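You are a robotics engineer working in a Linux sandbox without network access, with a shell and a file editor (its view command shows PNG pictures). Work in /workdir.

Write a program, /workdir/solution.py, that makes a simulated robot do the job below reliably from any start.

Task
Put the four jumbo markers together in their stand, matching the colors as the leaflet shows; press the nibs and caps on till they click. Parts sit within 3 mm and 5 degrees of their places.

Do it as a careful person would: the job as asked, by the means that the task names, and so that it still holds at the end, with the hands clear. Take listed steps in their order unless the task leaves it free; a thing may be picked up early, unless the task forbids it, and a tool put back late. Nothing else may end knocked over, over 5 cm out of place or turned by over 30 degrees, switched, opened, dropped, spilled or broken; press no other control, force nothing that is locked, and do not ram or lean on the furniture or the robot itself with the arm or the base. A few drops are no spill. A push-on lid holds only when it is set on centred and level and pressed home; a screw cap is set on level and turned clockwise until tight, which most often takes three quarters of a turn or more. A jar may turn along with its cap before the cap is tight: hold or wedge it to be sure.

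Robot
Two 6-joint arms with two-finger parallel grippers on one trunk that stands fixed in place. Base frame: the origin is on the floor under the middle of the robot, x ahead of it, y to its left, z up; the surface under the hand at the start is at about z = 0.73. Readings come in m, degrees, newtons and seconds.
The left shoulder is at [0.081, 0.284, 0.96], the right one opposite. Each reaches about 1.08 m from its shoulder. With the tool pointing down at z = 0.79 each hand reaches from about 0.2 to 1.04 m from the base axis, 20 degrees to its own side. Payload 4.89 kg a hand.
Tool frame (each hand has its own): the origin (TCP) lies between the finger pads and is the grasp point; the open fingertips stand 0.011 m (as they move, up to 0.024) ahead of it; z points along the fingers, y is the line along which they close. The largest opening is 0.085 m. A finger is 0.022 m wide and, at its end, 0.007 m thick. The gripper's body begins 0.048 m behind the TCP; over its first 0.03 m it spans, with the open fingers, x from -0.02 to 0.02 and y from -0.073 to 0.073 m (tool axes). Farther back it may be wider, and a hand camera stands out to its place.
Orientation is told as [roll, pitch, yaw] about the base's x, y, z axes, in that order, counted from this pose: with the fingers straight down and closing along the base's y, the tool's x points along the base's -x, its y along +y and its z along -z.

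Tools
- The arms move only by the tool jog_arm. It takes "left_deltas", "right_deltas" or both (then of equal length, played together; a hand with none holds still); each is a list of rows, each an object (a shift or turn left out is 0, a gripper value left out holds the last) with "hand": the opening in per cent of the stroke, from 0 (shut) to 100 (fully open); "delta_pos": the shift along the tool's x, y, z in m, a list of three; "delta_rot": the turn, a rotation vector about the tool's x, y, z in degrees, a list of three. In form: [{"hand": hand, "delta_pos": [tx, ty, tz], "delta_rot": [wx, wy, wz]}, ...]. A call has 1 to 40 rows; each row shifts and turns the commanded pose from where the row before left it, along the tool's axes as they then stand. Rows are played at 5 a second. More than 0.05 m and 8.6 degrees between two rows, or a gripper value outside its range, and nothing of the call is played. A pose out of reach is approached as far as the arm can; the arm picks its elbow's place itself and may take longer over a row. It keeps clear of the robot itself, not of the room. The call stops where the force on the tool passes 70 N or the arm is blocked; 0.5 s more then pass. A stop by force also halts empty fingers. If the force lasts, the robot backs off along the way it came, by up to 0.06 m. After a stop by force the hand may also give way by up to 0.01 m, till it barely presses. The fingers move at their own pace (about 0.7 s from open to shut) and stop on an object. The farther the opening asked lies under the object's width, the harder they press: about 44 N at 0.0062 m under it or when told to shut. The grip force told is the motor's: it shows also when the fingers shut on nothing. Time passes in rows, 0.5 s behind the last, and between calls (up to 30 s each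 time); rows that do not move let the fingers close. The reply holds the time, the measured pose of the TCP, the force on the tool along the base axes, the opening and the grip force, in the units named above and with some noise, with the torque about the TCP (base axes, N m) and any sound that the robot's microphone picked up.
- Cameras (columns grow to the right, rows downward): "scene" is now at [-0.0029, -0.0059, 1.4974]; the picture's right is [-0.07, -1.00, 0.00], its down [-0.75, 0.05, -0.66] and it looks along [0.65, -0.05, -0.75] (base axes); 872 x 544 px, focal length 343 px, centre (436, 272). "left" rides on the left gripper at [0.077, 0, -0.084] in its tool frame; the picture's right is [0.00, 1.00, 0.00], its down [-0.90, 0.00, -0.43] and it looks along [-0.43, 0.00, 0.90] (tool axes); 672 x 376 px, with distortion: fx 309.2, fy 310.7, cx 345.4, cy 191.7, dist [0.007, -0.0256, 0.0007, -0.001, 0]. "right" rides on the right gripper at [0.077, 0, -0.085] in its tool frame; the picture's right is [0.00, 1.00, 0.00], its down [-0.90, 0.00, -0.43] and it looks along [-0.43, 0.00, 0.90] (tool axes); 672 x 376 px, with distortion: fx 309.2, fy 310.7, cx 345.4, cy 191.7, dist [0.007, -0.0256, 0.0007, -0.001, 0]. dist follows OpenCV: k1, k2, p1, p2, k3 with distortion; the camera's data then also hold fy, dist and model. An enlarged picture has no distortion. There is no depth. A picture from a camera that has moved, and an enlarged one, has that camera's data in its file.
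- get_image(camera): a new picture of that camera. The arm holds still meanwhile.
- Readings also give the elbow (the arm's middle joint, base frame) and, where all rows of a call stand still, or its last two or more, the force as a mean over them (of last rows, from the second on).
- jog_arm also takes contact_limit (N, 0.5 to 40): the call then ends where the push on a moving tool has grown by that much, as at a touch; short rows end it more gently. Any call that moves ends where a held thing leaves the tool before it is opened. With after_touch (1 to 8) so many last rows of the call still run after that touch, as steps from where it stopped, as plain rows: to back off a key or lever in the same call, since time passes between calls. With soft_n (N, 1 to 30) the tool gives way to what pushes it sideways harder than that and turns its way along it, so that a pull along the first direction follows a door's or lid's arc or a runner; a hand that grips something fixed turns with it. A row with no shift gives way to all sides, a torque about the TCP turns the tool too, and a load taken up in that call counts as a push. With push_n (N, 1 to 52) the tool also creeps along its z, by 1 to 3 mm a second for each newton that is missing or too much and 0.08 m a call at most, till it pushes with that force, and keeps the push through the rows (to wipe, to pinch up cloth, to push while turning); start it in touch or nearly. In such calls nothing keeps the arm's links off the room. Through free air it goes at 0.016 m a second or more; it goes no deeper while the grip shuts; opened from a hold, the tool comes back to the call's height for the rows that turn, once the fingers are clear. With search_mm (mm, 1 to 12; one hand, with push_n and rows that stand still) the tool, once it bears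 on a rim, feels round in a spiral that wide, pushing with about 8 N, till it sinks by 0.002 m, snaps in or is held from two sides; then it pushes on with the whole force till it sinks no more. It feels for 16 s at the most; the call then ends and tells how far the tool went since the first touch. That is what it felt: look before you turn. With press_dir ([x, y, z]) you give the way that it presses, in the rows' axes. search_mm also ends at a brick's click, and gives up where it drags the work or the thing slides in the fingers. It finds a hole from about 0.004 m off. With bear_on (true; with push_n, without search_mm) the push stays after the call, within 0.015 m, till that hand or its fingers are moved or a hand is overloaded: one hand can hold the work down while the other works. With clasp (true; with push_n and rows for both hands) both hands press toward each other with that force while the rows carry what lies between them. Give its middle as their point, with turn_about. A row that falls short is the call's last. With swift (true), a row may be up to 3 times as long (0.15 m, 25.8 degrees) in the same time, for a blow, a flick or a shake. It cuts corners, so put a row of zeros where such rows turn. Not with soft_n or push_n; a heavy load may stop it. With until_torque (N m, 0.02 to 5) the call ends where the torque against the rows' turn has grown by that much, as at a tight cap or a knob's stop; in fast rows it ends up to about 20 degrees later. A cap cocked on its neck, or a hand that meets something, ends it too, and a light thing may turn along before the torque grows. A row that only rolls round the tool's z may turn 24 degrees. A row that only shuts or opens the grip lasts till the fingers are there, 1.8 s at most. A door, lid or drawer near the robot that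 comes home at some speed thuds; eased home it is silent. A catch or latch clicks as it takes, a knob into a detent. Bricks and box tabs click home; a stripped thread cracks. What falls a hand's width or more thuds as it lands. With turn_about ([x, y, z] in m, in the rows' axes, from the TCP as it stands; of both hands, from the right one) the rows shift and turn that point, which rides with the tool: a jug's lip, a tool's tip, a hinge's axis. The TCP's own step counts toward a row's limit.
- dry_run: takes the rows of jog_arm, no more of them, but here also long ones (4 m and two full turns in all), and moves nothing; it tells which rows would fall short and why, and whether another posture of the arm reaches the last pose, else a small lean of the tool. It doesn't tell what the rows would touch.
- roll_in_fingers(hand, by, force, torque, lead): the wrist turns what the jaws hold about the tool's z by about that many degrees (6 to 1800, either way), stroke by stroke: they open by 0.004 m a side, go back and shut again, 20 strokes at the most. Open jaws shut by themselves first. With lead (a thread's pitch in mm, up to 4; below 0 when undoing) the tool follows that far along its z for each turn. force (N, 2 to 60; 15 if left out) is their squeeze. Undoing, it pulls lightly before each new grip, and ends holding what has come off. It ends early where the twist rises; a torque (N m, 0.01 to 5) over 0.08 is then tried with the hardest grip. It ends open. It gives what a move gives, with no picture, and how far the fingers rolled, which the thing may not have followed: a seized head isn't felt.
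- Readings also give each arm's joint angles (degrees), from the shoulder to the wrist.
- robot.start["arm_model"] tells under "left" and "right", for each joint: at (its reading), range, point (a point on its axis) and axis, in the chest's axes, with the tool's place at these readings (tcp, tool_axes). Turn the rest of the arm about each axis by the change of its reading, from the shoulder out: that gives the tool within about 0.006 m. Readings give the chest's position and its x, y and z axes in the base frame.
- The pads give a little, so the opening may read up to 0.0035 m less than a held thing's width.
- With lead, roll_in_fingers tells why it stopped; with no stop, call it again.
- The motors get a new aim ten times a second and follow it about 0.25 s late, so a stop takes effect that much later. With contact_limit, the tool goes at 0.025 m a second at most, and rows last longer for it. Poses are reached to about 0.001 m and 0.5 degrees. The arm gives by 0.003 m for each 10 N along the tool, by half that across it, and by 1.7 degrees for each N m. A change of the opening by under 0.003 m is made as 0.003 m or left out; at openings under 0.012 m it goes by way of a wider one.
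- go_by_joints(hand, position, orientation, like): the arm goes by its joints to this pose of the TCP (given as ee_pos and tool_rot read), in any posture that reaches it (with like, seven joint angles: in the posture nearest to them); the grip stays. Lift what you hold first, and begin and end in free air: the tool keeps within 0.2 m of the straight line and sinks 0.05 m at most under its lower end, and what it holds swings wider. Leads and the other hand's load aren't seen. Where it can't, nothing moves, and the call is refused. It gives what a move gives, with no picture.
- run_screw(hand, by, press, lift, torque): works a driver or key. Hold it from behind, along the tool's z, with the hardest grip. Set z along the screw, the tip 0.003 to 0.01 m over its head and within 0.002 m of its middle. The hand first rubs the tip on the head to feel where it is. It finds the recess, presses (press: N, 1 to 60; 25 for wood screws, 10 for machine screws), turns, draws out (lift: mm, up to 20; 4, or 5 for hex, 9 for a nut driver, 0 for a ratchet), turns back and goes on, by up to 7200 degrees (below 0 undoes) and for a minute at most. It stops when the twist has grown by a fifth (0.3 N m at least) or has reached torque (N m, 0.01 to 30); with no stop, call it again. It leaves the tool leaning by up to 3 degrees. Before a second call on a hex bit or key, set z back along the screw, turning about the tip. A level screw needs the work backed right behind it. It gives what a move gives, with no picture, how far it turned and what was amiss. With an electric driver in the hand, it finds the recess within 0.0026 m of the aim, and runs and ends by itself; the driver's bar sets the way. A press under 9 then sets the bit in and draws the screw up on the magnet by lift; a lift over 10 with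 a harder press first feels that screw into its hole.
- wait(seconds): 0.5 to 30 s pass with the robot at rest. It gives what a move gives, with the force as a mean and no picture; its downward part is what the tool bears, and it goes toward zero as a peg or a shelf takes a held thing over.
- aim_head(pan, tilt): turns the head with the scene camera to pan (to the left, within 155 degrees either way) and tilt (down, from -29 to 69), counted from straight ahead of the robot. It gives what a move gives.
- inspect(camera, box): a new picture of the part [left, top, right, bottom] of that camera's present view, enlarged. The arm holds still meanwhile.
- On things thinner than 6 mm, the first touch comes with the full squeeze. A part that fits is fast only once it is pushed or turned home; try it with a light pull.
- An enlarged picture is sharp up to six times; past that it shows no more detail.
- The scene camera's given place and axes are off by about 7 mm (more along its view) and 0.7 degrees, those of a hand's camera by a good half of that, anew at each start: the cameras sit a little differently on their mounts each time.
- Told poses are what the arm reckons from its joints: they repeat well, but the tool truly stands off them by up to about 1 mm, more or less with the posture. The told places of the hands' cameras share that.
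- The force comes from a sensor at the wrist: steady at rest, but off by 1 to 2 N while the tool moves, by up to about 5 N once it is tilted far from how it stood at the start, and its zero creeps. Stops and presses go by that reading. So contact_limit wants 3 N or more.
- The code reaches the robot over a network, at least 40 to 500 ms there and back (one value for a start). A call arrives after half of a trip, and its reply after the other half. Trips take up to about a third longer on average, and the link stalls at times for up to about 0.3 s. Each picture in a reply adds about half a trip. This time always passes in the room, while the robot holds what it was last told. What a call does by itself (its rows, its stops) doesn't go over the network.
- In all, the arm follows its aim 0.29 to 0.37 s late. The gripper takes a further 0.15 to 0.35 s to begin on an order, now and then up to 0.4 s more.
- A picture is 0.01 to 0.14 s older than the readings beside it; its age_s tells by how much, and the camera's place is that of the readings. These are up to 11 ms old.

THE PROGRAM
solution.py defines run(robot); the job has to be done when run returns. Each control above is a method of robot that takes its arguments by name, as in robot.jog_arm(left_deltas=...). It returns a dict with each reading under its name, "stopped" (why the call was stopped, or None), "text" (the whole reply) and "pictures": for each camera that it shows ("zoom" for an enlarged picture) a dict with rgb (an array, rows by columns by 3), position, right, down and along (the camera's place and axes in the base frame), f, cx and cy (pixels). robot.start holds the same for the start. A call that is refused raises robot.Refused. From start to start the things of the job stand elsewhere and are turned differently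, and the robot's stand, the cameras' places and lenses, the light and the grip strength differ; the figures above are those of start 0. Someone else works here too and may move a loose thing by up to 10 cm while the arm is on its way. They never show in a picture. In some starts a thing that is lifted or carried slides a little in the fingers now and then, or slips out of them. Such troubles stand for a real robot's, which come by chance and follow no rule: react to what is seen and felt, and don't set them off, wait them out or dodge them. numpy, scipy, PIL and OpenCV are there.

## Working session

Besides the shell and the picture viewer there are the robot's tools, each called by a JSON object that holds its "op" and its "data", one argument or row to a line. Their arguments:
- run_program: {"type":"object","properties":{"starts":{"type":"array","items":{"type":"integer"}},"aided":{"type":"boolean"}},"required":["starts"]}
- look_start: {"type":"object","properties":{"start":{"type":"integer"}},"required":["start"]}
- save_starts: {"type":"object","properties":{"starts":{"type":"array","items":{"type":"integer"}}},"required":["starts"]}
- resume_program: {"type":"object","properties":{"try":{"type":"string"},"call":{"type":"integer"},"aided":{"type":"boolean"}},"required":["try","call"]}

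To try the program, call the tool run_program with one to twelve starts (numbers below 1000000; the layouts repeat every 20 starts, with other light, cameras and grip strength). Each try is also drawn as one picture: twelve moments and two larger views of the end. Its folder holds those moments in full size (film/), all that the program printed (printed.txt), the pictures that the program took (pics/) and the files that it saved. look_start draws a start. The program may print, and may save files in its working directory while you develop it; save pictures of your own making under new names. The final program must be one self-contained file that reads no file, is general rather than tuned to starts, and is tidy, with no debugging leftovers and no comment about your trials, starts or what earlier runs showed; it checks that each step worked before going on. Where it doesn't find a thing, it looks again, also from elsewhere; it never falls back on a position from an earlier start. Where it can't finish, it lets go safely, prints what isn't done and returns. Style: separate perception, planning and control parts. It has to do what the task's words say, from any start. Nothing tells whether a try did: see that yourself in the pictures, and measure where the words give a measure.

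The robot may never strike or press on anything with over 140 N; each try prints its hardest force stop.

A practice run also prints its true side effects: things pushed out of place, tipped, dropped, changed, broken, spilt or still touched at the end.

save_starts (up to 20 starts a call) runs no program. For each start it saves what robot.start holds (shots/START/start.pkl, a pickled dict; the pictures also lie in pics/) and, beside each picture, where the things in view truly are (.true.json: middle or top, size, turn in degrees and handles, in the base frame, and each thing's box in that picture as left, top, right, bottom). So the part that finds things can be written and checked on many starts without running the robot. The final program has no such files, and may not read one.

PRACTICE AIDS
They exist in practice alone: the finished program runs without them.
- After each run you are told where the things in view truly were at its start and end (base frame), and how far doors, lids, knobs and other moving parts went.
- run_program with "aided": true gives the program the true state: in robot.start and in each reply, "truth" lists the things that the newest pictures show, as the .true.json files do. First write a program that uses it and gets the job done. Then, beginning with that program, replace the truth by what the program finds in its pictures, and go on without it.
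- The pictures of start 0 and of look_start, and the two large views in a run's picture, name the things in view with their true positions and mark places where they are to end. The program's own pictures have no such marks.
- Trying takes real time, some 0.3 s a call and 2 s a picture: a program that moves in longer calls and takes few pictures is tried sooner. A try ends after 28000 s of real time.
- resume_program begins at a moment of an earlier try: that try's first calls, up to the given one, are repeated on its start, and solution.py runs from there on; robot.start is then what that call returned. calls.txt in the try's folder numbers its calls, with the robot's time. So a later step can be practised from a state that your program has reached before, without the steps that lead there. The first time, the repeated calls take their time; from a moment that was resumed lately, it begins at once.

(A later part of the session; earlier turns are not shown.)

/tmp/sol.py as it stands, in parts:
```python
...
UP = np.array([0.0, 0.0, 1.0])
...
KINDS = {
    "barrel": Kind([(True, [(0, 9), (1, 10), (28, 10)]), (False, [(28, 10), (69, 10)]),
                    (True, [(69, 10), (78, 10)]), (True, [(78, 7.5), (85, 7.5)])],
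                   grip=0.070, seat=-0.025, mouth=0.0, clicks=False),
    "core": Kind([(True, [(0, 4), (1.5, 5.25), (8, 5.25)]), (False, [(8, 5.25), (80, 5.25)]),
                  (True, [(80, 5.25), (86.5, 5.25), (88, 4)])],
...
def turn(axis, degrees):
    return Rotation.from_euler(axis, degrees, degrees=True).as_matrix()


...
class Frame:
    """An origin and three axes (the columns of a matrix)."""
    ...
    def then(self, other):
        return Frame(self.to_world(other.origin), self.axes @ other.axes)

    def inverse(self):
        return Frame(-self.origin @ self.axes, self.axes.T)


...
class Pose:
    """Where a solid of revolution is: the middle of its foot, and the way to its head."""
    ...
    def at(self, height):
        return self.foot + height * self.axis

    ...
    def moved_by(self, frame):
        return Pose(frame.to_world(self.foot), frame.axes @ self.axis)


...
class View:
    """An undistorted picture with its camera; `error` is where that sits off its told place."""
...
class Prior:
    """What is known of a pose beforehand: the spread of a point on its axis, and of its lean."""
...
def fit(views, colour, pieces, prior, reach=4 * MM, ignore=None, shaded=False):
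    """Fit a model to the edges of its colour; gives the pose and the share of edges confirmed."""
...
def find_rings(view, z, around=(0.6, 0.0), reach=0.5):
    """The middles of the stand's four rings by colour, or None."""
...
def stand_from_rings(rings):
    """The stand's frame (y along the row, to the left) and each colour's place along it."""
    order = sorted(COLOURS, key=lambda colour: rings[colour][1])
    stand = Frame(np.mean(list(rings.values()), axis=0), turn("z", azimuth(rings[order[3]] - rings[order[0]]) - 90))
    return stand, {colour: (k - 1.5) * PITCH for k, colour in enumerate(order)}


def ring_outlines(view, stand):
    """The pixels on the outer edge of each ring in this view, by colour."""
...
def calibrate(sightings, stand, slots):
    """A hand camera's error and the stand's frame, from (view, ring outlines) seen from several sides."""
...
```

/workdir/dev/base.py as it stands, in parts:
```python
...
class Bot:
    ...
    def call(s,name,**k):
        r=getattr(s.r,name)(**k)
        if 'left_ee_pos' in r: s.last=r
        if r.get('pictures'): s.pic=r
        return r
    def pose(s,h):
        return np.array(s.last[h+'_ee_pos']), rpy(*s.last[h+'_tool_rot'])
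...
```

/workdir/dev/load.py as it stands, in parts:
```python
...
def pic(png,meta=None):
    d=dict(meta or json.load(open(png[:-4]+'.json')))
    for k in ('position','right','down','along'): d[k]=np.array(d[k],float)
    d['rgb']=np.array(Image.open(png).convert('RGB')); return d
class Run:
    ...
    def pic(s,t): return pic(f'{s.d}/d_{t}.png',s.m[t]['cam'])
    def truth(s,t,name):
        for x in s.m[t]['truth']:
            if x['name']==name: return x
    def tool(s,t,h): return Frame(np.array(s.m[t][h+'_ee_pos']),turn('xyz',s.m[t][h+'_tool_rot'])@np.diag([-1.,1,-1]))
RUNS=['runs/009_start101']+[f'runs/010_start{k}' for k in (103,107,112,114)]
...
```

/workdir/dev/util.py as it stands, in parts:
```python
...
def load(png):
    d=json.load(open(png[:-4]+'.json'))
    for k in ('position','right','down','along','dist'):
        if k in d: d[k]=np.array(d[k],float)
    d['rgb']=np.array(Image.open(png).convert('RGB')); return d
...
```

```bash
cd /workdir && cat dev/load.py dev/base.py dev/e5.py dev/t1.py dev/t6.py dev/t7.py
```

```text
import sys,json,glob,types,numpy as np,cv2,time
from PIL import Image
src=''.join(open(f).read() for f in sorted(glob.glob('/workdir/src/*.py')))
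open('/tmp/sol.py','w').write(src); sys.path.insert(0,'/tmp'); sys.dont_write_bytecode=True
import sol
from sol import *
def pic(png,meta=None):
    d=dict(meta or json.load(open(png[:-4]+'.json')))
    for k in ('position','right','down','along'): d[k]=np.array(d[k],float)
    d['rgb']=np.array(Image.open(png).convert('RGB')); return d
class Run:
    def __init__(s,d): s.d=d; s.m=json.load(open(d+'/meta.json'))
    def pic(s,t): return pic(f'{s.d}/d_{t}.png',s.m[t]['cam'])
    def truth(s,t,name):
        for x in s.m[t]['truth']:
            if x['name']==name: return x
    def tool(s,t,h): return Frame(np.array(s.m[t][h+'_ee_pos']),turn('xyz',s.m[t][h+'_tool_rot'])@np.diag([-1.,1,-1]))
RUNS=['runs/009_start101']+[f'runs/010_start{k}' for k in (103,107,112,114)]
def draw(im,view,pieces,pose,backdrop=None,col=(255,255,255)):
    p,n=colour_edges(view,pieces,pose,backdrop)
    for u in view.project(p): cv2.circle(im,tuple(np.round(u*16).astype(int)),8,col,-1,cv2.LINE_AA,4)
    return im
def montage(ims,cols,sc=0.7,out='/tmp/m.png'):
    ims=[cv2.resize(i,None,fx=sc,fy=sc,interpolation=cv2.INTER_AREA) for i in ims]
    h=max(i.shape[0] for i in ims); w=max(i.shape[1] for i in ims)
    M=np.zeros((h*((len(ims)+cols-1)//cols),w*cols,3),np.uint8)
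    for k,i in enumerate(ims): M[k//cols*h:k//cols*h+i.shape[0],k%cols*w:k%cols*w+i.shape[1]]=i
    Image.fromarray(M).save(out)
np.set_printoptions(precision=2,suppress=True,linewidth=170)
import numpy as np, json, time
from scipy.spatial.transform import Rotation as Rot
R0=np.diag([-1.,1,-1])
def rpy(r,p,y): return Rot.from_euler('xyz',[r,p,y],degrees=True).as_matrix()@R0
def Rz(a): return Rot.from_euler('z',a,degrees=True).as_matrix()
def Ry(a): return Rot.from_euler('y',a,degrees=True).as_matrix()
def Rx(a): return Rot.from_euler('x',a,degrees=True).as_matrix()
def tool(yaw,tilt=0):
    # tilt>0: camera goes down, fingers point away from the camera side
    return Rz(yaw)@Ry(-tilt)@R0
class Bot:
    def __init__(s,robot):
        s.r=robot; s.last=robot.start
    def call(s,name,**k):
        r=getattr(s.r,name)(**k)
        if 'left_ee_pos' in r: s.last=r
        if r.get('pictures'): s.pic=r
        return r
    def pose(s,h):
        return np.array(s.last[h+'_ee_pos']), rpy(*s.last[h+'_tool_rot'])
    def rows(s,h,p,R=None,step=0.04,ang=8,hand=None):
        p0,Ra=s.pose(h); p=np.array(p,float)
        if R is None: R=Ra
        w=Rot.from_matrix(Ra.T@R).as_rotvec()
        n=int(max(1,np.ceil(np.linalg.norm(p-p0)/step),np.ceil(np.degrees(np.linalg.norm(w))/ang)))
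        out=[]
        for i in range(n):
            Ri=Ra@Rot.from_rotvec(w*i/n).as_matrix()
            row={'delta_pos':(Ri.T@(p-p0)/n).tolist(),'delta_rot':np.degrees(w/n).tolist()}
            if hand is not None: row['hand']=hand
            out.append(row)
        return out
    def move(s,h,p,R=None,step=0.04,ang=8,hand=None,fine=0,**k):
        rows=s.rows(h,p,R,step,ang,hand)
        for i in range(0,len(rows),40):
            r=s.call('jog_arm',**{h+'_deltas':rows[i:i+40]},**k)
            if r['stopped']: break
        for _ in range(fine):
            r=s.call('jog_arm',**{h+'_deltas':s.rows(h,p,R)+[{}]})
        return r
    def grip(s,h,pc,n=1):
        return s.call('jog_arm',**{h+'_deltas':[{'hand':pc}]*n})
    def show(s,h,tag=''):
        r=s.last
        extra=[l for l in r['text'].split('\n') if not l.startswith(('left','right','chest','head','t:','truth'))]
        print(tag,'t',r['t'],r[h+'_ee_pos'],r[h+'_tool_rot'],'F',r[h+'_ft_force'],'T',r[h+'_torque'],'w',r[h+'_width'],'g',r[h+'_grasp_force'],'stop',r['stopped'],extra)
    def zoom(s,cam,pt,size,full):
        # full: a whole picture of that camera, for its lens
        if cam=='scene': c=full; pos,ax=c['position'],np.array([c['right'],c['down'],c['along']])
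        else:
            p,R=s.pose(cam); pos=p+R@[0.077,0,-0.0845]; ax=(R@np.array([[0,1,0],[-0.9023,0,-0.431],[-0.431,0,0.9023]]).T).T
        v=ax@(np.array(pt)-pos); u=full['cx']+full['f']*v[0]/v[2]; w=full['cy']+full['f']*v[1]/v[2]
        H,W=full['rgb'].shape[:2]
        hw=min(W/2,max(W/12,full['f']*size/2/v[2])); hh=hw*H/W
        u=np.clip(u,hw,W-hw); w=np.clip(w,hh,H-hh)
        return s.call('inspect',camera=cam,box=[int(u-hw),int(w-hh),int(u+hw),int(w+hh)])['pictures']['zoom']
def truth(r,name):
    t=r['truth']; t=t['things'] if isinstance(t,dict) else t
    for x in t:
        if x['name']==name: return x
def look(b,h,P,pt,yaw,tilt,dist,size,off=0.25,hand=100):
    R=tool(yaw,tilt)
    d=R@np.array([-off,0,np.sqrt(1-off*off)]); cam=np.array(pt)-d*dist
    b.move(h,cam-R@[0.077,0,-0.0845],R,hand=hand,step=0.049,ang=8.5)
    return b.zoom(h,pt,size,P[h])
def rel(b,h,name,tag):
    t=truth(b.last,name); p,R=b.pose(h)
    extra=[l for l in b.last['text'].split('\n') if not l.startswith(('left','right','chest','head','t:','truth'))]
    print(tag,name,b.last['t'],None if t is None else (np.round((np.array(t['centre'])-p)*1000).tolist(),t['tilt']),b.last[h+'_width'],b.last[h+'_grasp_force'],b.last['stopped'],[e[:60] for e in extra])
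def run(robot):
    b=Bot(robot); P=robot.start['pictures']; T=robot.start; meta={}
    def note(tag,**k):
        meta[tag]=dict(k,truth=b.pic.get('truth'),t=b.last['t'],**{x:b.last[x] for x in b.last if x.endswith(('ee_pos','tool_rot','width','angles'))},cam={a:(v.tolist() if hasattr(v,'tolist') else v) for a,v in list(b.pic['pictures'].values())[0].items() if a!='rgb'})
        from PIL import Image
        Image.fromarray(list(b.pic['pictures'].values())[0]['rgb']).save(f'd_{tag}.png'); json.dump(meta,open('meta.json','w'))
    yb=truth(T,'yellow jumbo barrel')['centre']
    S=np.array([yb[0]-0.07,yb[1]-0.161,0.777])
    hole={c:S+[0,(k-1.5)*0.056,0] for k,c in enumerate(['blue','green','yellow','pink'])}
    park={'left':[0.36,0.33,1.2],'right':[0.36,-0.33,1.2]}
    for h in park: b.move(h,park[h],tool(0),step=0.049)
    T=b.call('get_image',camera='scene'); note('scene')
    for k,y in enumerate((0.25,-0.25)): b.zoom('scene',S+[0,y,-0.03],0.62,P['scene']); note(f'tile{k}')
    r=robot.dry_run(left_deltas=b.rows('left',[0.1,0.0,0.9],tool(0,60),step=1,ang=40)); print(r['text'],[ (k,v) for k,v in r.items() if k not in('text','truth')])
    r=robot.dry_run(left_deltas=b.rows('left',[0.5,0.0,0.9],tool(0,20),step=1,ang=40)); print(r['text'])
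    for h,kind,loose in (('left','jumbo barrel','jumbo nib'),('right','ink core','jumbo cap')):
        sg=1 if h=='left' else -1
        for k,(yaw,tilt) in enumerate([(60*sg,0),(0,40),(-60*sg,0),(0,-35)]):
            look(b,h,P,S,yaw,tilt,0.3,0.4 if yaw else 0.28,off=0.36); note(f'{h}_cal{k}')
        for c in ('yellow','blue'):
            t=truth(T,f'{c} {loose}')
            if t is None: continue
            p=np.array(t['centre']); b.move(h,[p[0],p[1],1.0],tool(0),step=0.049)
            look(b,h,P,p,0,-10,0.26,0.22,off=0.17); note(f'{c}_{loose[-3:]}_A')
            b.move(h,b.pose(h)[0]+[-0.1,-0.08*sg,-0.0],tool(0,0)); b.zoom(h,p,0.12,P[h]); note(f'{c}_{loose[-3:]}_B')
        for c in ['pink','yellow','green','blue']:
            name=f'{c} {kind}'; p=np.array(truth(T,name)['centre']); R=tool(0); k=kind.split()[1]
            zg=0.822 if k=='barrel' else 0.835; w=42 if k=='barrel' else 30
            b.move(h,[p[0],p[1],0.93],R,hand=w,step=0.049); b.move(h,[p[0],p[1],0.885],R,hand=w); b.zoom(h,[p[0],p[1],0.81],0.09,P[h]); note(f'{c}_{k}_C')
            t=truth(b.pic,name); print('moved',np.round(np.array(t['centre'])-p,3)); p=np.array(t['centre'])
            b.move(h,[p[0],p[1],zg],R,step=0.02); b.grip(h,0); rel(b,h,name,'grip')
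            zc=0.875 if k=='barrel' else 0.945
            b.move(h,[p[0],p[1],0.935 if k=='barrel' else 0.95],R,step=0.03); rel(b,h,name,'lift')
            q=hole[c]; fw=0.03 if k=='barrel' else 0.018; zh=0.777+0.075+0.012 if k=='barrel' else 0.837+0.088+0.012
            b.move(h,[q[0]+fw,q[1],0.935 if k=='barrel' else 0.95],R); rel(b,h,name,'carry')
            b.move(h,[q[0]+fw,q[1],zh],R); rel(b,h,name,'hover')
            b.zoom(h,[q[0]+fw-0.002,q[1],zh-0.045],0.175,P[h]); note(f'{c}_{k}_H')
            if b.last[h+'_width']<0.005: continue
            t=truth(b.last,name); e=np.array(t['centre'])-b.pose(h)[0]; e=e*(np.abs(e)>0.0015)
            b.move(h,[q[0]-e[0],q[1],zh-0.003],R)
            b.move(h,[q[0]-e[0],q[1],0.82 if k=='barrel' else 0.863],R,step=0.005,contact_limit=5); rel(b,h,name,'insert')
            if b.last[h+'_ee_pos'][2]>zh-0.02:
                b.call('jog_arm',**{h+'_deltas':[{}]*3},push_n=8,search_mm=3); rel(b,h,name,'search')
            b.grip(h,w); b.move(h,b.pose(h)[0]*[1,1,0]+[0,0,0.9],R)
            if c in('yellow','blue'): b.zoom(h,[q[0],q[1],0.825],0.09,P[h]); note(f'{c}_{k}_V')
        b.move(h,park[h],tool(0),step=0.049)
from load import *
import pickle
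for i in range(20):
    s=pickle.load(open(f'shots/{i}/start.pkl','rb')); T=json.load(open(f'shots/{i}/pics/000_scene.true.json')); T=T['things'] if isinstance(T,dict) else T
    t0=time.time(); r=find_rings(View(s['pictures']['scene']),0.777)
    yb=[x for x in T if x['name']=='yellow jumbo barrel']
    if r is None: print(i,None); continue
    st,sl=stand_from_rings(r); print(i,(st.origin-np.array(yb[0]['centre'])+[0.07,0.161,0.012])*1000 if yb else st.origin,round(azimuth(st.axes[:,0]),1),round(time.time()-t0,2),end=' | ')
print()
E={}
for d in RUNS:
    R=Run(d); st,sl=stand_from_rings(find_rings(View(R.pic('scene')),0.777))
    for h in HANDS:
        t0=time.time(); S=[]
        for k in range(4):
            v=View(R.pic(f'{h}_cal{k}')); S.append((v,ring_outlines(v,st)))
        if sum(len(o) for v,o in S)<8: print(d,h,[len(o) for v,o in S]); continue
        e,s2,res=calibrate(S,st,sl); E[d,h]=(e,s2,sl)
        print(d,h,[len(o) for v,o in S],e.origin*1000,Rotation.from_matrix(e.axes).as_rotvec(degrees=True),s2.origin*1000,round(azimuth(s2.axes[:,0]),2),round(res*1000,2),round(time.time()-t0,1))
pickle.dump(E,open('/tmp/E.pkl','wb'))
from load import *
import pickle
def cal(S,stand,slots,sig,free=()):
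    n=len(S)
    def unpack(x):
        return Frame(x[:3]*MM,Rotation.from_rotvec(x[3:6],degrees=True).as_matrix()),Frame(stand.origin+x[6:9]*MM,turn('z',x[9])@stand.axes)
    def mis(x):
        e,g=unpack(x); parts=[x[:3]/3,x[3:6]/0.4,(x[13:].reshape(-1,3)/np.array(sig)[:,None]).ravel(),x[11:13]/np.array([0.3 if k in free else 1e-3 for k in (0,1)])]
        for (v,o),d in zip(S,x[13:].reshape(-1,3)):
            v.camera=camera_frame(v.picture).then(e).shifted(d*MM); v.f=v.picture['f']*(1+x[11]/100)
            for c,px in o.items():
                px=v.centre+(px-v.centre)*[1,1+x[12]/100]
                parts.append(((np.linalg.norm(v.on_level(px,g.origin[2])-g.to_world([0,slots[c],0]),axis=1)-RING_RADIUS)/MM-x[10])*1.5)
        return np.concatenate(parts)
    r=least_squares(mis,np.zeros(13+3*n)); r=least_squares(mis,r.x,loss='cauchy',f_scale=1.0)
    return (*unpack(r.x),r.x,np.median(abs(r.fun))/1.5)
for d in RUNS:
    R=Run(d); st,sl=stand_from_rings(find_rings(View(R.pic('scene')),0.777)); yb=np.array(R.truth('scene','yellow jumbo barrel')['centre'])-[0.07,0.161,0.012]
    for h,up in (('left','barrel'),('right','core')):
        S=[]
        for k in range(4):
            v=View(R.pic(f'{h}_cal{k}')); S.append((v,ring_outlines(v,st)))
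        for sig,free in (([.01,1,.01,1],()),([.01,1,.01,1],(0,1))):
            e,s2,x,res=cal(S,st,sl,sig,free); ys=[]
            for c in ('yellow','blue'):
                t=f'{c}_{up}_H'; v=View(R.pic(t),e); T=R.tool(t,h); K=KINDS[up]; z={'barrel':0.075,'core':0.088}[up]
                p,sh=fit([v],c,K.pieces,Prior(Pose(np.array([0,0,z]),-UP).moved_by(T),(1,3,1),(1,1,1),z-0.01,T.axes)); ys.append(p.moved_by(T.inverse()).at(z-0.01)*1000-[0,0,10])
            print(d[-3:],h[0],'e',x[:6],'st',(s2.origin-yb)*1000,'f',x[11:13],'tilt',x[16:19],x[22:25],'held',np.mean(ys,0),round(res,2))
from load import *
for d in RUNS[:3]:
    R=Run(d)
    for h,tags in (('left',['left_cal0','left_cal1','left_cal2','left_cal3','yellow_nib_A','blue_nib_B','pink_barrel_C','pink_barrel_H']),('right',['right_cal0','right_cal2','blue_cap_B','pink_core_H'])):
        for t in tags:
            T=R.tool(t,h); C=camera_frame(R.pic(t)); M=T.inverse().then(C)
            print(d[-3:],t.ljust(14),M.origin*1000,Rotation.from_matrix(M.axes).as_euler('zxy',degrees=True),'world',(C.origin-T.to_world([0.077,0,-0.0845]))*1000)
```

```bash
cd /workdir && cat > dev/t8.py <<'EOF'
from load import *
MOUNT=Frame(np.array([0.077,0,-0.0845]),turn('zxy',[90,0,-25.5]))
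def withtool(R,t,h,mode):
    p=R.pic(t)
    if mode:
        C=R.tool(t,h).then(MOUNT); p['position']=C.origin
        if mode==2: p['right'],p['down'],p['along']=C.axes.T
    return p
for d in RUNS:
    R=Run(d); st,sl=stand_from_rings(find_rings(View(R.pic('scene')),0.777)); yb=np.array(R.truth('scene','yellow jumbo barrel')['centre'])-[0.07,0.161,0.012]
    for h,up in (('left','barrel'),('right','core')):
      for mode in (0,1,2):
        S=[]
        for k in range(4):
            v=View(withtool(R,f'{h}_cal{k}',h,mode)); S.append((v,ring_outlines(v,st)))
        if sum(len(o) for v,o in S)<8: continue
        e,s2,res=calibrate(S,st,sl); ys=[]; gs=[]
        for c in ('yellow','blue'):
            t=f'{c}_{up}_H'; v=View(withtool(R,t,h,mode),e); T=R.tool(t,h); K=KINDS[up]; z={'barrel':0.075,'core':0.088}[up]
            p,sh=fit([v],c,K.pieces,Prior(Pose(np.array([0,0,z]),-UP).moved_by(T),(1,3,1),(1,1,1),z-0.01,T.axes)); ys.append(p.moved_by(T.inverse()).at(z-0.01)*1000-[0,0,10])
        print(d[-3:],h[0],mode,'e',e.origin*1000,Rotation.from_matrix(e.axes).as_rotvec(degrees=True),'st',(s2.origin-yb)*1000,'held',ys[0],ys[1],round(res*1000,2))
EOF
python dev/t8.py; python dev/t7.py | head -24
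```

```text
101 l 0 e [ 1.27 -0.65  0.34] [ 0.69 -0.39  0.05] st [0.33 2.1  0.55] held [-1.54  1.58  0.33] [-1.64  1.46 -0.04] 0.08
101 l 1 e [ 1.42 -0.91 -0.  ] [ 0.6  -0.39  0.09] st [-0.13  1.26  0.55] held [-0.95  0.82  0.56] [-1.19  0.72  0.22] 0.1
101 l 2 e [ 0.75 -0.31 -0.16] [ 0.71 -0.32  0.14] st [0.06 0.74 0.75] held [-1.3   0.08  0.26] [-1.49 -0.06 -0.03] 0.06
101 r 0 e [0.54 2.74 1.09] [ 0.3   0.35 -0.22] st [-0.29  2.02 -0.53] held [0.16 2.22 0.23] [-0.    2.07 -0.06] 0.11
101 r 1 e [0.88 2.96 0.89] [ 0.2   0.3  -0.21] st [-0.06  0.96  0.6 ] held [-0.34  0.91 -0.29] [-0.58  0.83 -0.57] 0.13
101 r 2 e [0.62 2.46 1.19] [ 0.24  0.27 -0.18] st [-0.24  0.01  0.2 ] held [0.04 0.39 0.12] [-0.16  0.24 -0.2 ] 0.11
103 l 0 e [-3.02  3.53 -2.95] [0.84 0.08 0.11] st [-0.71 -0.84  0.65] held [-0.75 -1.38  1.27] [-1.01 -1.59  1.32] 0.11
103 l 1 e [-2.4   4.28 -2.8 ] [ 0.89 -0.03  0.06] st [-0.01 -0.04  0.29] held [-1.5  -0.15  0.83] [-1.73 -0.09  1.28] 0.11
103 l 2 e [-1.28  3.35 -2.8 ] [ 0.86 -0.24  0.27] st [-0.42  0.57  0.2 ] held [-0.87  0.42  1.21] [-1.05  0.42  1.68] 0.08
103 r 0 e [-0.19  4.21 -6.07] [0.45 0.19 0.11] st [-0.51 -2.29 -0.93] held [-0.65 -2.4  -0.83] [ 0.49 -2.77  0.25] 0.18
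103 r 1 e [ 0.66  2.22 -5.93] [0.03 0.04 0.21] st [-0.1  -0.38  0.07] held [-0.61 -0.11 -0.4 ] [ 0.8  -0.38  0.4 ] 0.1
103 r 2 e [ 1.24  3.47 -6.07] [ 0.35 -0.03  0.12] st [-0.23 -0.33  0.12] held [-0.66  0.44 -0.96] [0.41 0.11 0.13] 0.09
107 l 0 e [-4.57  1.38  9.97] [0.54 0.25 0.26] st [-1.03 -1.04  0.55] held [-1.26 -0.5  -0.03] [-1.56 -1.01 -0.79] 0.08
107 l 1 e [-5.1   2.29  9.69] [0.59 0.32 0.21] st [-0.37 -0.37  0.88] held [-1.96 -0.28 -0.39] [-2.41 -0.32 -1.43] 0.18
107 l 2 e [-5.1   1.36 10.06] [0.54 0.37 0.28] st [-0.62 -0.04  0.42] held [-1.38 -0.18  0.08] [-1.79 -0.31 -0.94] 0.12
107 r 0 e [ 0.49  2.67 -4.18] [ 0.44 -0.1  -0.18] st [-0.57 -2.48 -0.62] held [ 0.72 -1.28  0.23] [ 0.33 -1.56  0.23] 0.05
107 r 1 e [ 0.32  1.05 -4.25] [ 0.14 -0.04 -0.14] st [-0.04 -0.74  0.37] held [ 0.48 -0.07  0.3 ] [ 0.17 -0.06  0.19] 0.11
107 r 2 e [ 0.85  2.23 -4.15] [ 0.32 -0.14 -0.22] st [ 0.32 -0.8   0.25] held [-0.   -0.   -0.05] [-0.16  0.08 -0.14] 0.1
112 l 0 e [1.81 2.82 1.57] [ 0.46 -0.02  0.17] st [1.27 0.97 0.68] held [-2.42  1.27 -0.96] [-2.49  0.7  -0.4 ] 0.09
112 l 1 e [1.58 2.51 1.69] [0.39 0.04 0.06] st [1.26 0.2  0.29] held [-1.68  0.46 -0.65] [-1.88 -0.07  0.09] 0.08
112 l 2 e [1.09 1.69 1.65] [0.29 0.14 0.08] st [1.03 0.1  0.33] held [-1.37 -0.11 -0.2 ] [-1.41 -0.42  0.38] 0.19
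112 r 0 e [ 1.39 -1.56 -1.03] [ 0.27 -0.02 -0.18] st [-0.25  1.57 -0.19] held [-0.82  0.67 -0.82] [-0.19  1.04 -0.22] 0.06
112 r 1 e [ 2.48 -2.33 -1.01] [ 0.03 -0.17 -0.11] st [0.13 0.76 0.82] held [-1.03  0.17 -0.83] [-0.24  0.37 -0.39] 0.1
112 r 2 e [ 4.18 -3.99 -0.8 ] [-0.12 -0.51 -0.13] st [-0.87  0.3   0.32] held [-0.13  1.15  0.15] [0.52 1.38 0.59] 0.27
114 l 0 e [-1.62 -0.61 -4.14] [ 0.02 -0.04 -0.21] st [-0.76  0.85  0.82] held [-1.24  0.57  0.22] [-0.73  0.65  1.08] 0.08
114 l 1 e [-1.32 -0.2  -4.05] [ 0.07 -0.08 -0.26] st [ 0.07 -0.01  0.3 ] held [-1.73  0.12  0.12] [-1.49  0.11  0.95] 0.06
114 l 2 e [-1.51 -0.74 -3.64] [ 0.03 -0.04 -0.32] st [-0.12 -0.2  -0.15] held [-1.07  0.11  0.65] [-1.08 -0.09  1.17] 0.08
114 r 0 e [1.43 1.57 1.38] [ 0.34 -0.37 -0.41] st [-1.02  0.38 -0.28] held [ 0.54  0.04 -0.08] [0.71 0.03 0.71] 0.06
114 r 1 e [1.28 1.6  1.47] [ 0.32 -0.33 -0.35] st [ 0.73 -0.22  0.44] held [-0.88 -0.74 -0.96] [-0.53 -0.62 -0.64] 0.06
114 r 2 e [1.62 0.89 1.55] [ 0.27 -0.42 -0.32] st [ 0.15 -0.36  0.14] held [-0.35 -0.67 -0.58] [-0.04 -0.36 -0.04] 0.07
101 left_cal0      [ 76.05   0.17 -85.2 ] [ 90.05  -0.01 -25.53] world [0.33 0.91 0.7 ]
101 left_cal1      [ 76.69   1.15 -84.71] [ 90.09   0.01 -25.46] world [0.1  1.15 0.36]
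101 left_cal2      [ 77.42   0.98 -84.97] [ 90.05   0.07 -25.39] world [0.64 0.85 0.47]
101 left_cal3      [ 76.6    0.94 -84.92] [ 89.95  -0.09 -25.48] world [0.61 0.91 0.12]
101 yellow_nib_A   [ 76.52   0.9  -85.49] [ 90.03  -0.04 -25.46] world [0.65 0.9  0.89]
101 blue_nib_B     [ 76.5    0.88 -84.67] [ 90.05  -0.06 -25.46] world [0.49 0.88 0.17]
101 pink_barrel_C  [ 76.74   0.98 -84.8 ] [ 90.09  -0.13 -25.45] world [0.26 0.98 0.3 ]
101 pink_barrel_H  [ 76.35   0.98 -85.23] [ 90.06  -0.05 -25.43] world [0.65 0.98 0.73]
101 right_cal0     [ 77.52   0.38 -84.3 ] [ 90.03  -0.06 -25.26] world [ 0.07  0.64 -0.2 ]
101 right_cal2     [ 75.56   0.79 -83.77] [ 90.06   0.   -25.58] world [ 0.03  1.64 -0.73]
101 blue_cap_B     [ 77.35   1.34 -83.86] [ 90.05  -0.12 -25.48] world [-0.35  1.34 -0.63]
101 pink_core_H    [ 76.89   1.54 -83.7 ] [ 90.03  -0.09 -25.48] world [ 0.1   1.54 -0.8 ]
103 left_cal0      [ 77.43   0.37 -84.71] [ 89.89   0.14 -25.32] world [-0.53 -0.19  0.2 ]
103 left_cal1      [ 76.84  -1.1  -85.35] [ 89.95  -0.05 -25.4 ] world [-0.43 -1.09  0.77]
103 left_cal2      [ 76.24  -0.84 -84.83] [ 89.91  -0.01 -25.54] world [-0.34 -1.08  0.33]
103 left_cal3      [ 77.33  -0.9  -84.63] [ 89.91   0.12 -25.41] world [-0.2  -0.9   0.29]
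103 yellow_nib_A   [ 77.92  -1.04 -84.66] [ 89.94   0.04 -25.54] world [-0.87 -1.04  0.32]
103 blue_nib_B     [ 76.95  -0.65 -85.41] [ 89.9    0.04 -25.4 ] world [ 0.04 -0.66  0.91]
103 pink_barrel_C  [ 77.5   -1.11 -85.19] [ 89.93  -0.   -25.46] world [-0.5 -1.1  0.7]
103 pink_barrel_H  [ 77.74  -1.24 -85.14] [ 89.92   0.02 -25.45] world [-0.75 -1.24  0.63]
103 right_cal0     [ 75.11  -1.16 -83.79] [ 90.02  -0.05 -25.39] world [-0.06 -2.23 -0.69]
103 right_cal2     [ 78.35  -0.47 -83.93] [ 89.92  -0.02 -25.38] world [-0.26 -1.41 -0.57]
103 blue_cap_B     [ 76.61  -1.54 -83.86] [ 89.94   0.01 -25.42] world [ 0.39 -1.54 -0.63]
103 pink_core_H    [ 77.14  -1.65 -84.1 ] [ 89.93   0.08 -25.45] world [-0.14 -1.65 -0.4 ]
```

```bash
cd /workdir && cat > dev/e6.py <<'EOF'
def run(robot):
    b=Bot(robot); P=robot.start['pictures']; T=robot.start
    np.set_printoptions(precision=2,suppress=True,linewidth=170)
    yb=truth(T,'yellow jumbo barrel')['centre']
    S=np.array([yb[0]-0.07,yb[1]-0.161,0.777])
    M=Rot.from_euler('zxy',[90,0,-25.5],degrees=True).as_matrix()
    f=open('log.txt','w')
    for h in ('right',):
        for yaw,tilt,still in ((60,0,0),(0,40,0),(-60,0,3),(0,-35,3),(0,0,8)):
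            R=tool(yaw,tilt); p=S+[0,-0.05,0.25]
            rows=b.rows(h,p,R,0.045,7.5)+[{}]*still
            b.call('jog_arm',**{h+'_deltas':rows})
            def rd(tag):
                q,Q=b.pose(h); print(tag,b.last['t'],(q-p)*1000,Rot.from_matrix(R.T@Q).as_rotvec(degrees=True),b.last[h+'_joint angles'],file=f)
            print('--',yaw,tilt,still,file=f); rd('jog ')
            for k in range(4):
                c=b.call('inspect',camera=h,box=[300,160,412,223])['pictures']['zoom']
                C=np.column_stack([c['right'],c['down'],c['along']]); Q=C@M.T
                print('cam      ',(np.array(c['position'])-Q@[0.077,0,-0.0845]-p)*1000,Rot.from_matrix(R.T@Q).as_rotvec(degrees=True),c.get('age_s'),file=f)
                b.call('wait',seconds=0.5); rd('wait')
    print(c.keys(), c['position'], c['right'], b.last.keys())
    f.close()
EOF
cat dev/base.py dev/e6.py > solution.py
```

```text
(no output)
```

{"op": "run_program", "data": {
  "starts": [112],
  "aided": true
}}

```text
start 112: the program ran to its end; ended at 49 s after 45 calls; force stops 0; side effects: none; picture: runs/011_start112/film.png
truly, at the start (base frame, m): pink jumbo barrel middle [0.535, 0.228, 0.789], turned -90.0 degrees; pink ink core middle [0.535, -0.374, 0.791], turned -90.0 degrees; yellow jumbo barrel middle [0.535, 0.116, 0.789], turned -90.0 degrees; yellow ink core middle [0.535, -0.206, 0.791], turned -90.0 degrees; green jumbo barrel middle [0.535, 0.284, 0.789], turned -90.0 degrees; green ink core middle [0.535, -0.318, 0.791], turned -90.0 degrees; blue jumbo barrel middle [0.535, 0.172, 0.789], turned -90.0 degrees; blue ink core middle [0.535, -0.262, 0.791], turned -90.0 degrees; pink jumbo nib middle [0.375, 0.321, 0.757], turned -24.0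 degrees; pink jumbo cap middle [0.351, -0.021, 0.757], turned 109.0 degrees; yellow jumbo nib middle [0.358, -0.202, 0.757], turned -142.0 degrees; yellow jumbo cap middle [0.446, -0.344, 0.757], turned 27.0 degrees; green jumbo nib middle [0.49, 0.317, 0.757], turned -44.0 degrees; green jumbo cap middle [0.582, -0.344, 0.757], turned 59.0 degrees; blue jumbo nib middle [0.634, 0.257, 0.74], turned -11.0 degrees; blue jumbo cap middle [0.537, -0.441, 0.74], turned 132.0 degrees
truly, at the end (base frame, m): pink jumbo barrel middle [0.535, 0.228, 0.789], turned -90.0 degrees; pink ink core middle [0.535, -0.374, 0.791], turned -90.0 degrees; yellow jumbo barrel middle [0.535, 0.116, 0.789], turned -90.0 degrees; yellow ink core middle [0.535, -0.206, 0.791], turned -90.0 degrees; green jumbo barrel middle [0.535, 0.284, 0.789], turned -90.0 degrees; green ink core middle [0.535, -0.318, 0.791], turned -90.0 degrees; blue jumbo barrel middle [0.535, 0.172, 0.789], turned -90.0 degrees; blue ink core middle [0.535, -0.262, 0.791], turned -90.0 degrees; pink jumbo nib middle [0.375, 0.321, 0.757], turned -24.0 degrees; pink jumbo cap middle [0.351, -0.021, 0.757], turned 109.0 degrees; yellow jumbo nib middle [0.358, -0.202, 0.757], turned -142.0 degrees; yellow jumbo cap middle [0.446, -0.344, 0.757], turned 27.0 degrees; green jumbo nib middle [0.49, 0.317, 0.757], turned -44.0 degrees; green jumbo cap middle [0.582, -0.344, 0.757], turned 59.0 degrees; blue jumbo nib middle [0.634, 0.257, 0.74], turned -11.0 degrees; blue jumbo cap middle [0.537, -0.441, 0.74], turned 132.0 degrees
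dict_keys(['position', 'right', 'down', 'along', 'f', 'cx', 'cy', 'age_s', 'rgb']) [ 0.39 -0.09  1.11] [-0.  1. -0.] dict_keys(['stopped', 'text', 't', 'left_ee_pos', 'left_tool_rot', 'left_ft_force', 'left_mean force', 'left_torque', 'left_width', 'left_grasp_force', 'left_joint angles', 'left_elbow', 'right_ee_pos', 'right_tool_rot', 'right_ft_force', 'right_mean force', 'right_torque', 'right_width', 'right_grasp_force', 'right_joint angles', 'right_elbow', 'chest position', 'chest axes', 'head pan, tilt', 'truth', 'pictures'])
```

```bash
cd /workdir && cat runs/011_start112/log.txt
```

```text
-- 60 0 0
jog  2.5 [-0.4  0.  -0. ] [-0.   0.1 -0. ] [23.8, 3.6, 0.0, 103.4, 107.0, 90.1, -36.1]
cam       [-0.19  1.61 -0.44] [-0.14 -0.04  0.05] 0.027
wait 4.1 [-0.2  0.  -0. ] [-0.2 -0.   0.1] [23.7, 3.6, 0.0, 103.4, 107.0, 89.9, -36.1]
cam       [-0.04  1.47 -0.45] [-0.14 -0.04  0.09] 0.027
wait 5.8 [-0.3  0.  -0. ] [-0.2 -0.   0.1] [23.7, 3.6, 0.0, 103.4, 107.0, 89.8, -36.1]
cam       [-0.04  1.46 -0.45] [-0.14 -0.04  0.09] 0.043
wait 7.5 [-0.2  0.  -0. ] [-0.2 -0.   0.1] [23.7, 3.6, 0.0, 103.4, 107.0, 89.9, -36.1]
cam       [-0.04  1.47 -0.45] [-0.14 -0.04  0.09] 0.05
wait 9.1 [-0.2  0.  -0. ] [-0.2 -0.   0.1] [23.7, 3.6, 0.0, 103.4, 107.0, 89.9, -36.1]
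-- 0 40 0
jog  12.1 [-0.3 -0.1 -0. ] [ 0.04 -0.1  -0.08] [33.5, -1.7, 0.0, 127.6, 161.1, 110.9, 26.8]
cam       [-0.46  1.39 -0.53] [ 0.06 -0.16 -0.13] 0.021
wait 13.8 [-0.4 -0.1 -0. ] [ 0.07 -0.1  -0.15] [33.5, -1.7, 0.0, 127.6, 161.0, 110.9, 26.7]
cam       [-0.57  1.34 -0.57] [ 0.05 -0.14 -0.15] 0.024
wait 15.5 [-0.4 -0.1 -0. ] [ 0.07 -0.1  -0.15] [33.5, -1.7, 0.0, 127.6, 161.0, 110.9, 26.7]
cam       [-0.56  1.33 -0.57] [ 0.05 -0.14 -0.15] 0.034
wait 17.2 [-0.4 -0.1 -0. ] [ 0.07 -0.1  -0.15] [33.5, -1.7, 0.0, 127.6, 161.0, 110.9, 26.7]
cam       [-0.57  1.33 -0.57] [ 0.05 -0.14 -0.15] 0.021
wait 18.8 [-0.4 -0.1 -0. ] [ 0.07 -0.1  -0.15] [33.5, -1.7, 0.0, 127.6, 161.0, 110.9, 26.7]
-- -60 0 3
jog  22.4 [ 0.1  0.2 -0.2] [0.1 0.1 0.1] [23.8, 3.7, 0.0, 103.4, 107.0, 89.9, 83.8]
cam       [-0.    1.38 -0.63] [0.03 0.1  0.07] 0.043
wait 24.0 [ 0.1  0.1 -0.2] [0.1 0.1 0.1] [23.8, 3.7, 0.0, 103.4, 107.0, 89.9, 83.8]
cam       [ 0.02  1.38 -0.63] [0.03 0.1  0.06] 0.03
wait 25.7 [ 0.1  0.1 -0.2] [0.1 0.1 0.1] [23.8, 3.7, 0.0, 103.4, 107.0, 89.9, 83.8]
cam       [ 0.02  1.38 -0.63] [0.03 0.1  0.06] 0.044
wait 27.3 [ 0.1  0.1 -0.2] [0.1 0.1 0.1] [23.8, 3.7, 0.0, 103.4, 107.0, 89.9, 83.8]
cam       [ 0.01  1.38 -0.63] [0.03 0.1  0.06] 0.04
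wait 28.9 [ 0.1  0.1 -0.2] [0.1 0.1 0.1] [23.8, 3.7, 0.0, 103.4, 107.0, 89.9, 83.8]
-- 0 -35 3
jog  32.4 [-0.2 -0.1  0.2] [-0.1 -0.3 -0. ] [18.7, 20.7, 0.0, 80.6, 68.0, 79.4, 15.5]
cam       [-0.26  1.14 -0.49] [-0.07 -0.32 -0.03] 0.053
wait 34.1 [-0.3 -0.1  0.2] [-0.1 -0.3 -0. ] [18.7, 20.6, 0.0, 80.6, 68.0, 79.4, 15.5]
cam       [-0.26  1.14 -0.5 ] [-0.07 -0.32 -0.02] 0.026
wait 35.8 [-0.2 -0.1  0.2] [-0.1 -0.3 -0. ] [18.7, 20.6, 0.0, 80.6, 68.0, 79.4, 15.5]
cam       [-0.24  1.14 -0.4 ] [-0.07 -0.33 -0.02] 0.046
wait 37.4 [-0.2 -0.1  0.2] [-0.1 -0.3 -0. ] [18.7, 20.6, 0.0, 80.6, 68.0, 79.4, 15.5]
cam       [-0.26  1.14 -0.4 ] [-0.07 -0.32 -0.02] 0.043
wait 39.1 [-0.2 -0.1  0.2] [-0.1 -0.3 -0. ] [18.7, 20.6, 0.0, 80.6, 68.0, 79.4, 15.5]
-- 0 0 8
jog  42.5 [-0.4  0.   0.2] [ 0.1  0.1 -0.2] [23.8, 3.7, 0.0, 103.3, 106.9, 90.0, 23.7]
cam       [-0.58  1.29 -0.36] [ 0.07  0.12 -0.21] 0.046
wait 44.2 [-0.4  0.   0.2] [ 0.1  0.1 -0.2] [23.8, 3.7, 0.0, 103.3, 106.9, 90.0, 23.7]
cam       [-0.68  1.29 -0.36] [ 0.06  0.12 -0.21] 0.053
wait 45.9 [-0.4  0.   0.2] [ 0.1  0.1 -0.2] [23.8, 3.7, 0.0, 103.3, 106.9, 90.0, 23.7]
cam       [-0.58  1.29 -0.36] [ 0.07  0.12 -0.21] 0.036
wait 47.5 [-0.4  0.   0.2] [ 0.1  0.1 -0.2] [23.8, 3.7, 0.0, 103.3, 106.9, 90.0, 23.7]
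cam       [-0.58  1.29 -0.36] [ 0.06  0.12 -0.21] 0.026
wait 49.2 [-0.4  0.   0.2] [ 0.1  0.1 -0.2] [23.8, 3.7, 0.0, 103.3, 106.9, 90.0, 23.7]
```

```bash
cd /workdir && cat dev/t3.py
python - <<'EOF'
import json
T=json.load(open('/workdir/shots/0/pics/000_scene.true.json'))
T=T['things'] if isinstance(T,dict) else T
for t in T[:1]+T[8:10]: print(t)
m=json.load(open('/workdir/runs/010_start112/meta.json'))
print([ (x['name'],x.get('centre')) for x in m['left_cal1']['truth']])
EOF
grep -rh "heard" runs/00[567]*/printed.txt | cut -c1-260 | head; ls runs/011_start112 runs/011_start112/pics | head -20; head -5 runs/011_start112/calls.txt | cut -c1-250
```

```text
from load import *
import pickle
E=pickle.load(open('/tmp/E.pkl','rb')); ims=[]
maps=[]
for d in RUNS:
    R=Run(d); v=View(R.pic('scene')); st,sl=stand_from_rings(find_rings(v,0.777)); H=clutter_heights(v,st); maps.append(H)
    ims.append(cv2.resize(cv2.applyColorMap((np.clip(H/0.4,0,1)*255).astype(np.uint8),cv2.COLORMAP_JET)[::-1,::-1,::-1],None,fx=2,fy=2,interpolation=0))
montage(ims,3,1.0)
tally={}
for i in range(20):
    T=json.load(open(f'shots/{i}/pics/000_scene.true.json')); T=T['things'] if isinstance(T,dict) else T
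    for c in ('left','right'):
        U=json.load(open(f'shots/{i}/pics/000_{c}.true.json')); T+=U['things'] if isinstance(U,dict) else U
    T={x['name']:x for x in T}
    k=[n for n in T if 'barrel' in n or 'core' in n][0]; p=np.array(T[k]['centre'])
    ys={'barrel':dict(yellow=0,blue=1,pink=2,green=3),'core':dict(yellow=0,blue=1,green=2,pink=3)}[k.split()[-1]][k.split()[0]]
    st=Frame(np.array([p[0]-0.07,p[1]-(0.161+0.056*ys)*(1 if 'barrel' in k else -1),0.777]),np.eye(3))
    B=Board(st,sl,maps[{1:0,3:1,7:2,12:3,14:4}.get(i,4)])
    parts=[(n.split()[-1],n.split()[0],x) for n,x in T.items() if n.endswith(('nib','cap'))]
    for name,c,x in parts:
        a=heading(x['yaw'] if 'yaw' in x else x['turn']); B.loose[name,c]=Sighting(name,c,Pose(np.array(x['centre'])-a*KINDS[name].length/2,a),1)
    out=[]
    for name,c,x in sorted(parts,key=lambda p:p[0]=='cap'):
        B.done=dict.fromkeys(COLOURS,2 if name=='nib' else 3); kind=KINDS[name]; part=B.loose.pop((name,c)); O=Obstacles(B); res=''
        h='left' if st.to_local(part.pose.foot)[1]>0 else 'right'
        for pose in (part.pose,part.pose.flipped(kind.length)):
            g=next((g for g in direct_grasps(kind,pose,B) if g.is_free(h,pose,O) and next(seating_yaws(h,kind,g.held(pose,g.tool(pose)),c,B),None) is not None),None); r='D'
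            if g is None: g=next((g for g in other_grasps(kind,pose,B) if g.is_free(h,pose,O) and next(lay_downs(h,g,g.held(pose,g.tool(pose)),B),None)),None); r='r'
            if g is None: r='X'; print('  fail',i,name,c,st.to_local(pose.at(kind.length/2)).round(3)*1000,azimuth(pose.axis))
            else: r+='!'*(g.play<0.006)+'R'*(g.roll!=0)+'E'*(g.width>0.03)+'N'*(g.width<0.018)
            res+=r; tally[r]=tally.get(r,0)+1
        out.append(res)
print(tally)
{'name': 'pink jumbo barrel', 'centre': [0.735, 0.278, 0.789], 'size': [0.02, 0.02, 0.085], 'yaw': -90.0, 'tilt': 0, 'foot_top_z': [0.747, 0.832], 'box': [318, 233, 331, 254]}
{'name': 'pink jumbo nib', 'centre': [0.64, 0.354, 0.757], 'size': [0.02, 0.02, 0.048], 'yaw': 17.0, 'tilt': 90, 'foot_top_z': [0.743, 0.771], 'box': [286, 274, 305, 283]}
{'name': 'pink jumbo cap', 'centre': [0.661, -0.18, 0.757], 'size': [0.02, 0.02, 0.034], 'yaw': 69.0, 'tilt': 90, 'foot_top_z': [0.745, 0.768], 'box': [480, 258, 490, 270]}
[('pink jumbo barrel', [0.535, 0.228, 0.789]), ('pink ink core', [0.535, -0.374, 0.791]), ('yellow jumbo barrel', [0.535, 0.116, 0.789]), ('yellow ink core', [0.535, -0.206, 0.791]), ('green jumbo barrel', [0.535, 0.284, 0.789]), ('green ink core', [0.535, -0.318, 0.791]), ('blue jumbo barrel', [0.535, 0.172, 0.789]), ('blue ink core', [0.535, -0.262, 0.791]), ('pink jumbo nib', [0.375, 0.321, 0.757]), ('pink jumbo cap', [0.351, -0.021, 0.757]), ('yellow jumbo nib', [0.358, -0.202, 0.757]), ('yellow jumbo cap', [0.446, -0.344, 0.757]), ('green jumbo nib', [0.49, 0.317, 0.757]), ('green jumbo cap', [0.582, -0.344, 0.757]), ('blue jumbo nib', [0.634, 0.257, 0.74]), ('blue jumbo cap', [0.537, -0.441, 0.74])]
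press 25 t 209.7 [0.4996, -0.0237, 0.8505] [0.1, -45.1, 0.2] F [-1.4, 2.7, 3.5] T [-0.24, -0.19, -0.39] w 0.0197 g 40.3 stop stopped in row 8 (left hand): the force on the tool changed by as much as was asked; the commanded pose now lies on the row's line, as 
press 25 t 246.2 [0.5015, 0.0887, 0.8477] [-0.1, -45.5, 0.1] F [-2.3, 1.8, 16.9] T [-0.31, -0.54, -0.41] w 0.02 g 41.1 stop None ['heard: snap']
press 25 t 282.9 [0.5005, 0.0336, 0.8495] [-0.7, -45.4, 0.5] F [-2.2, 0.6, 3.0] T [-0.36, -0.18, -0.39] w 0.0197 g 40.5 stop stopped in row 8 (left hand): the force on the tool changed by as much as was asked; the commanded pose now lies on the row's line, as 
runs/011_start112:
calls.txt
film
film.png
log.txt
pics
printed.txt
solution.py

runs/011_start112/pics:
000_left.json
000_left.png
000_right.json
000_right.png
000_scene.json
000_scene.png
002_zoom.json
002_zoom.png
004_zoom.json
004_zoom.png
1 2.5 s jog_arm
2 2.7 s inspect
3 4.1 s wait
4 4.3 s inspect
5 5.8 s wait
```

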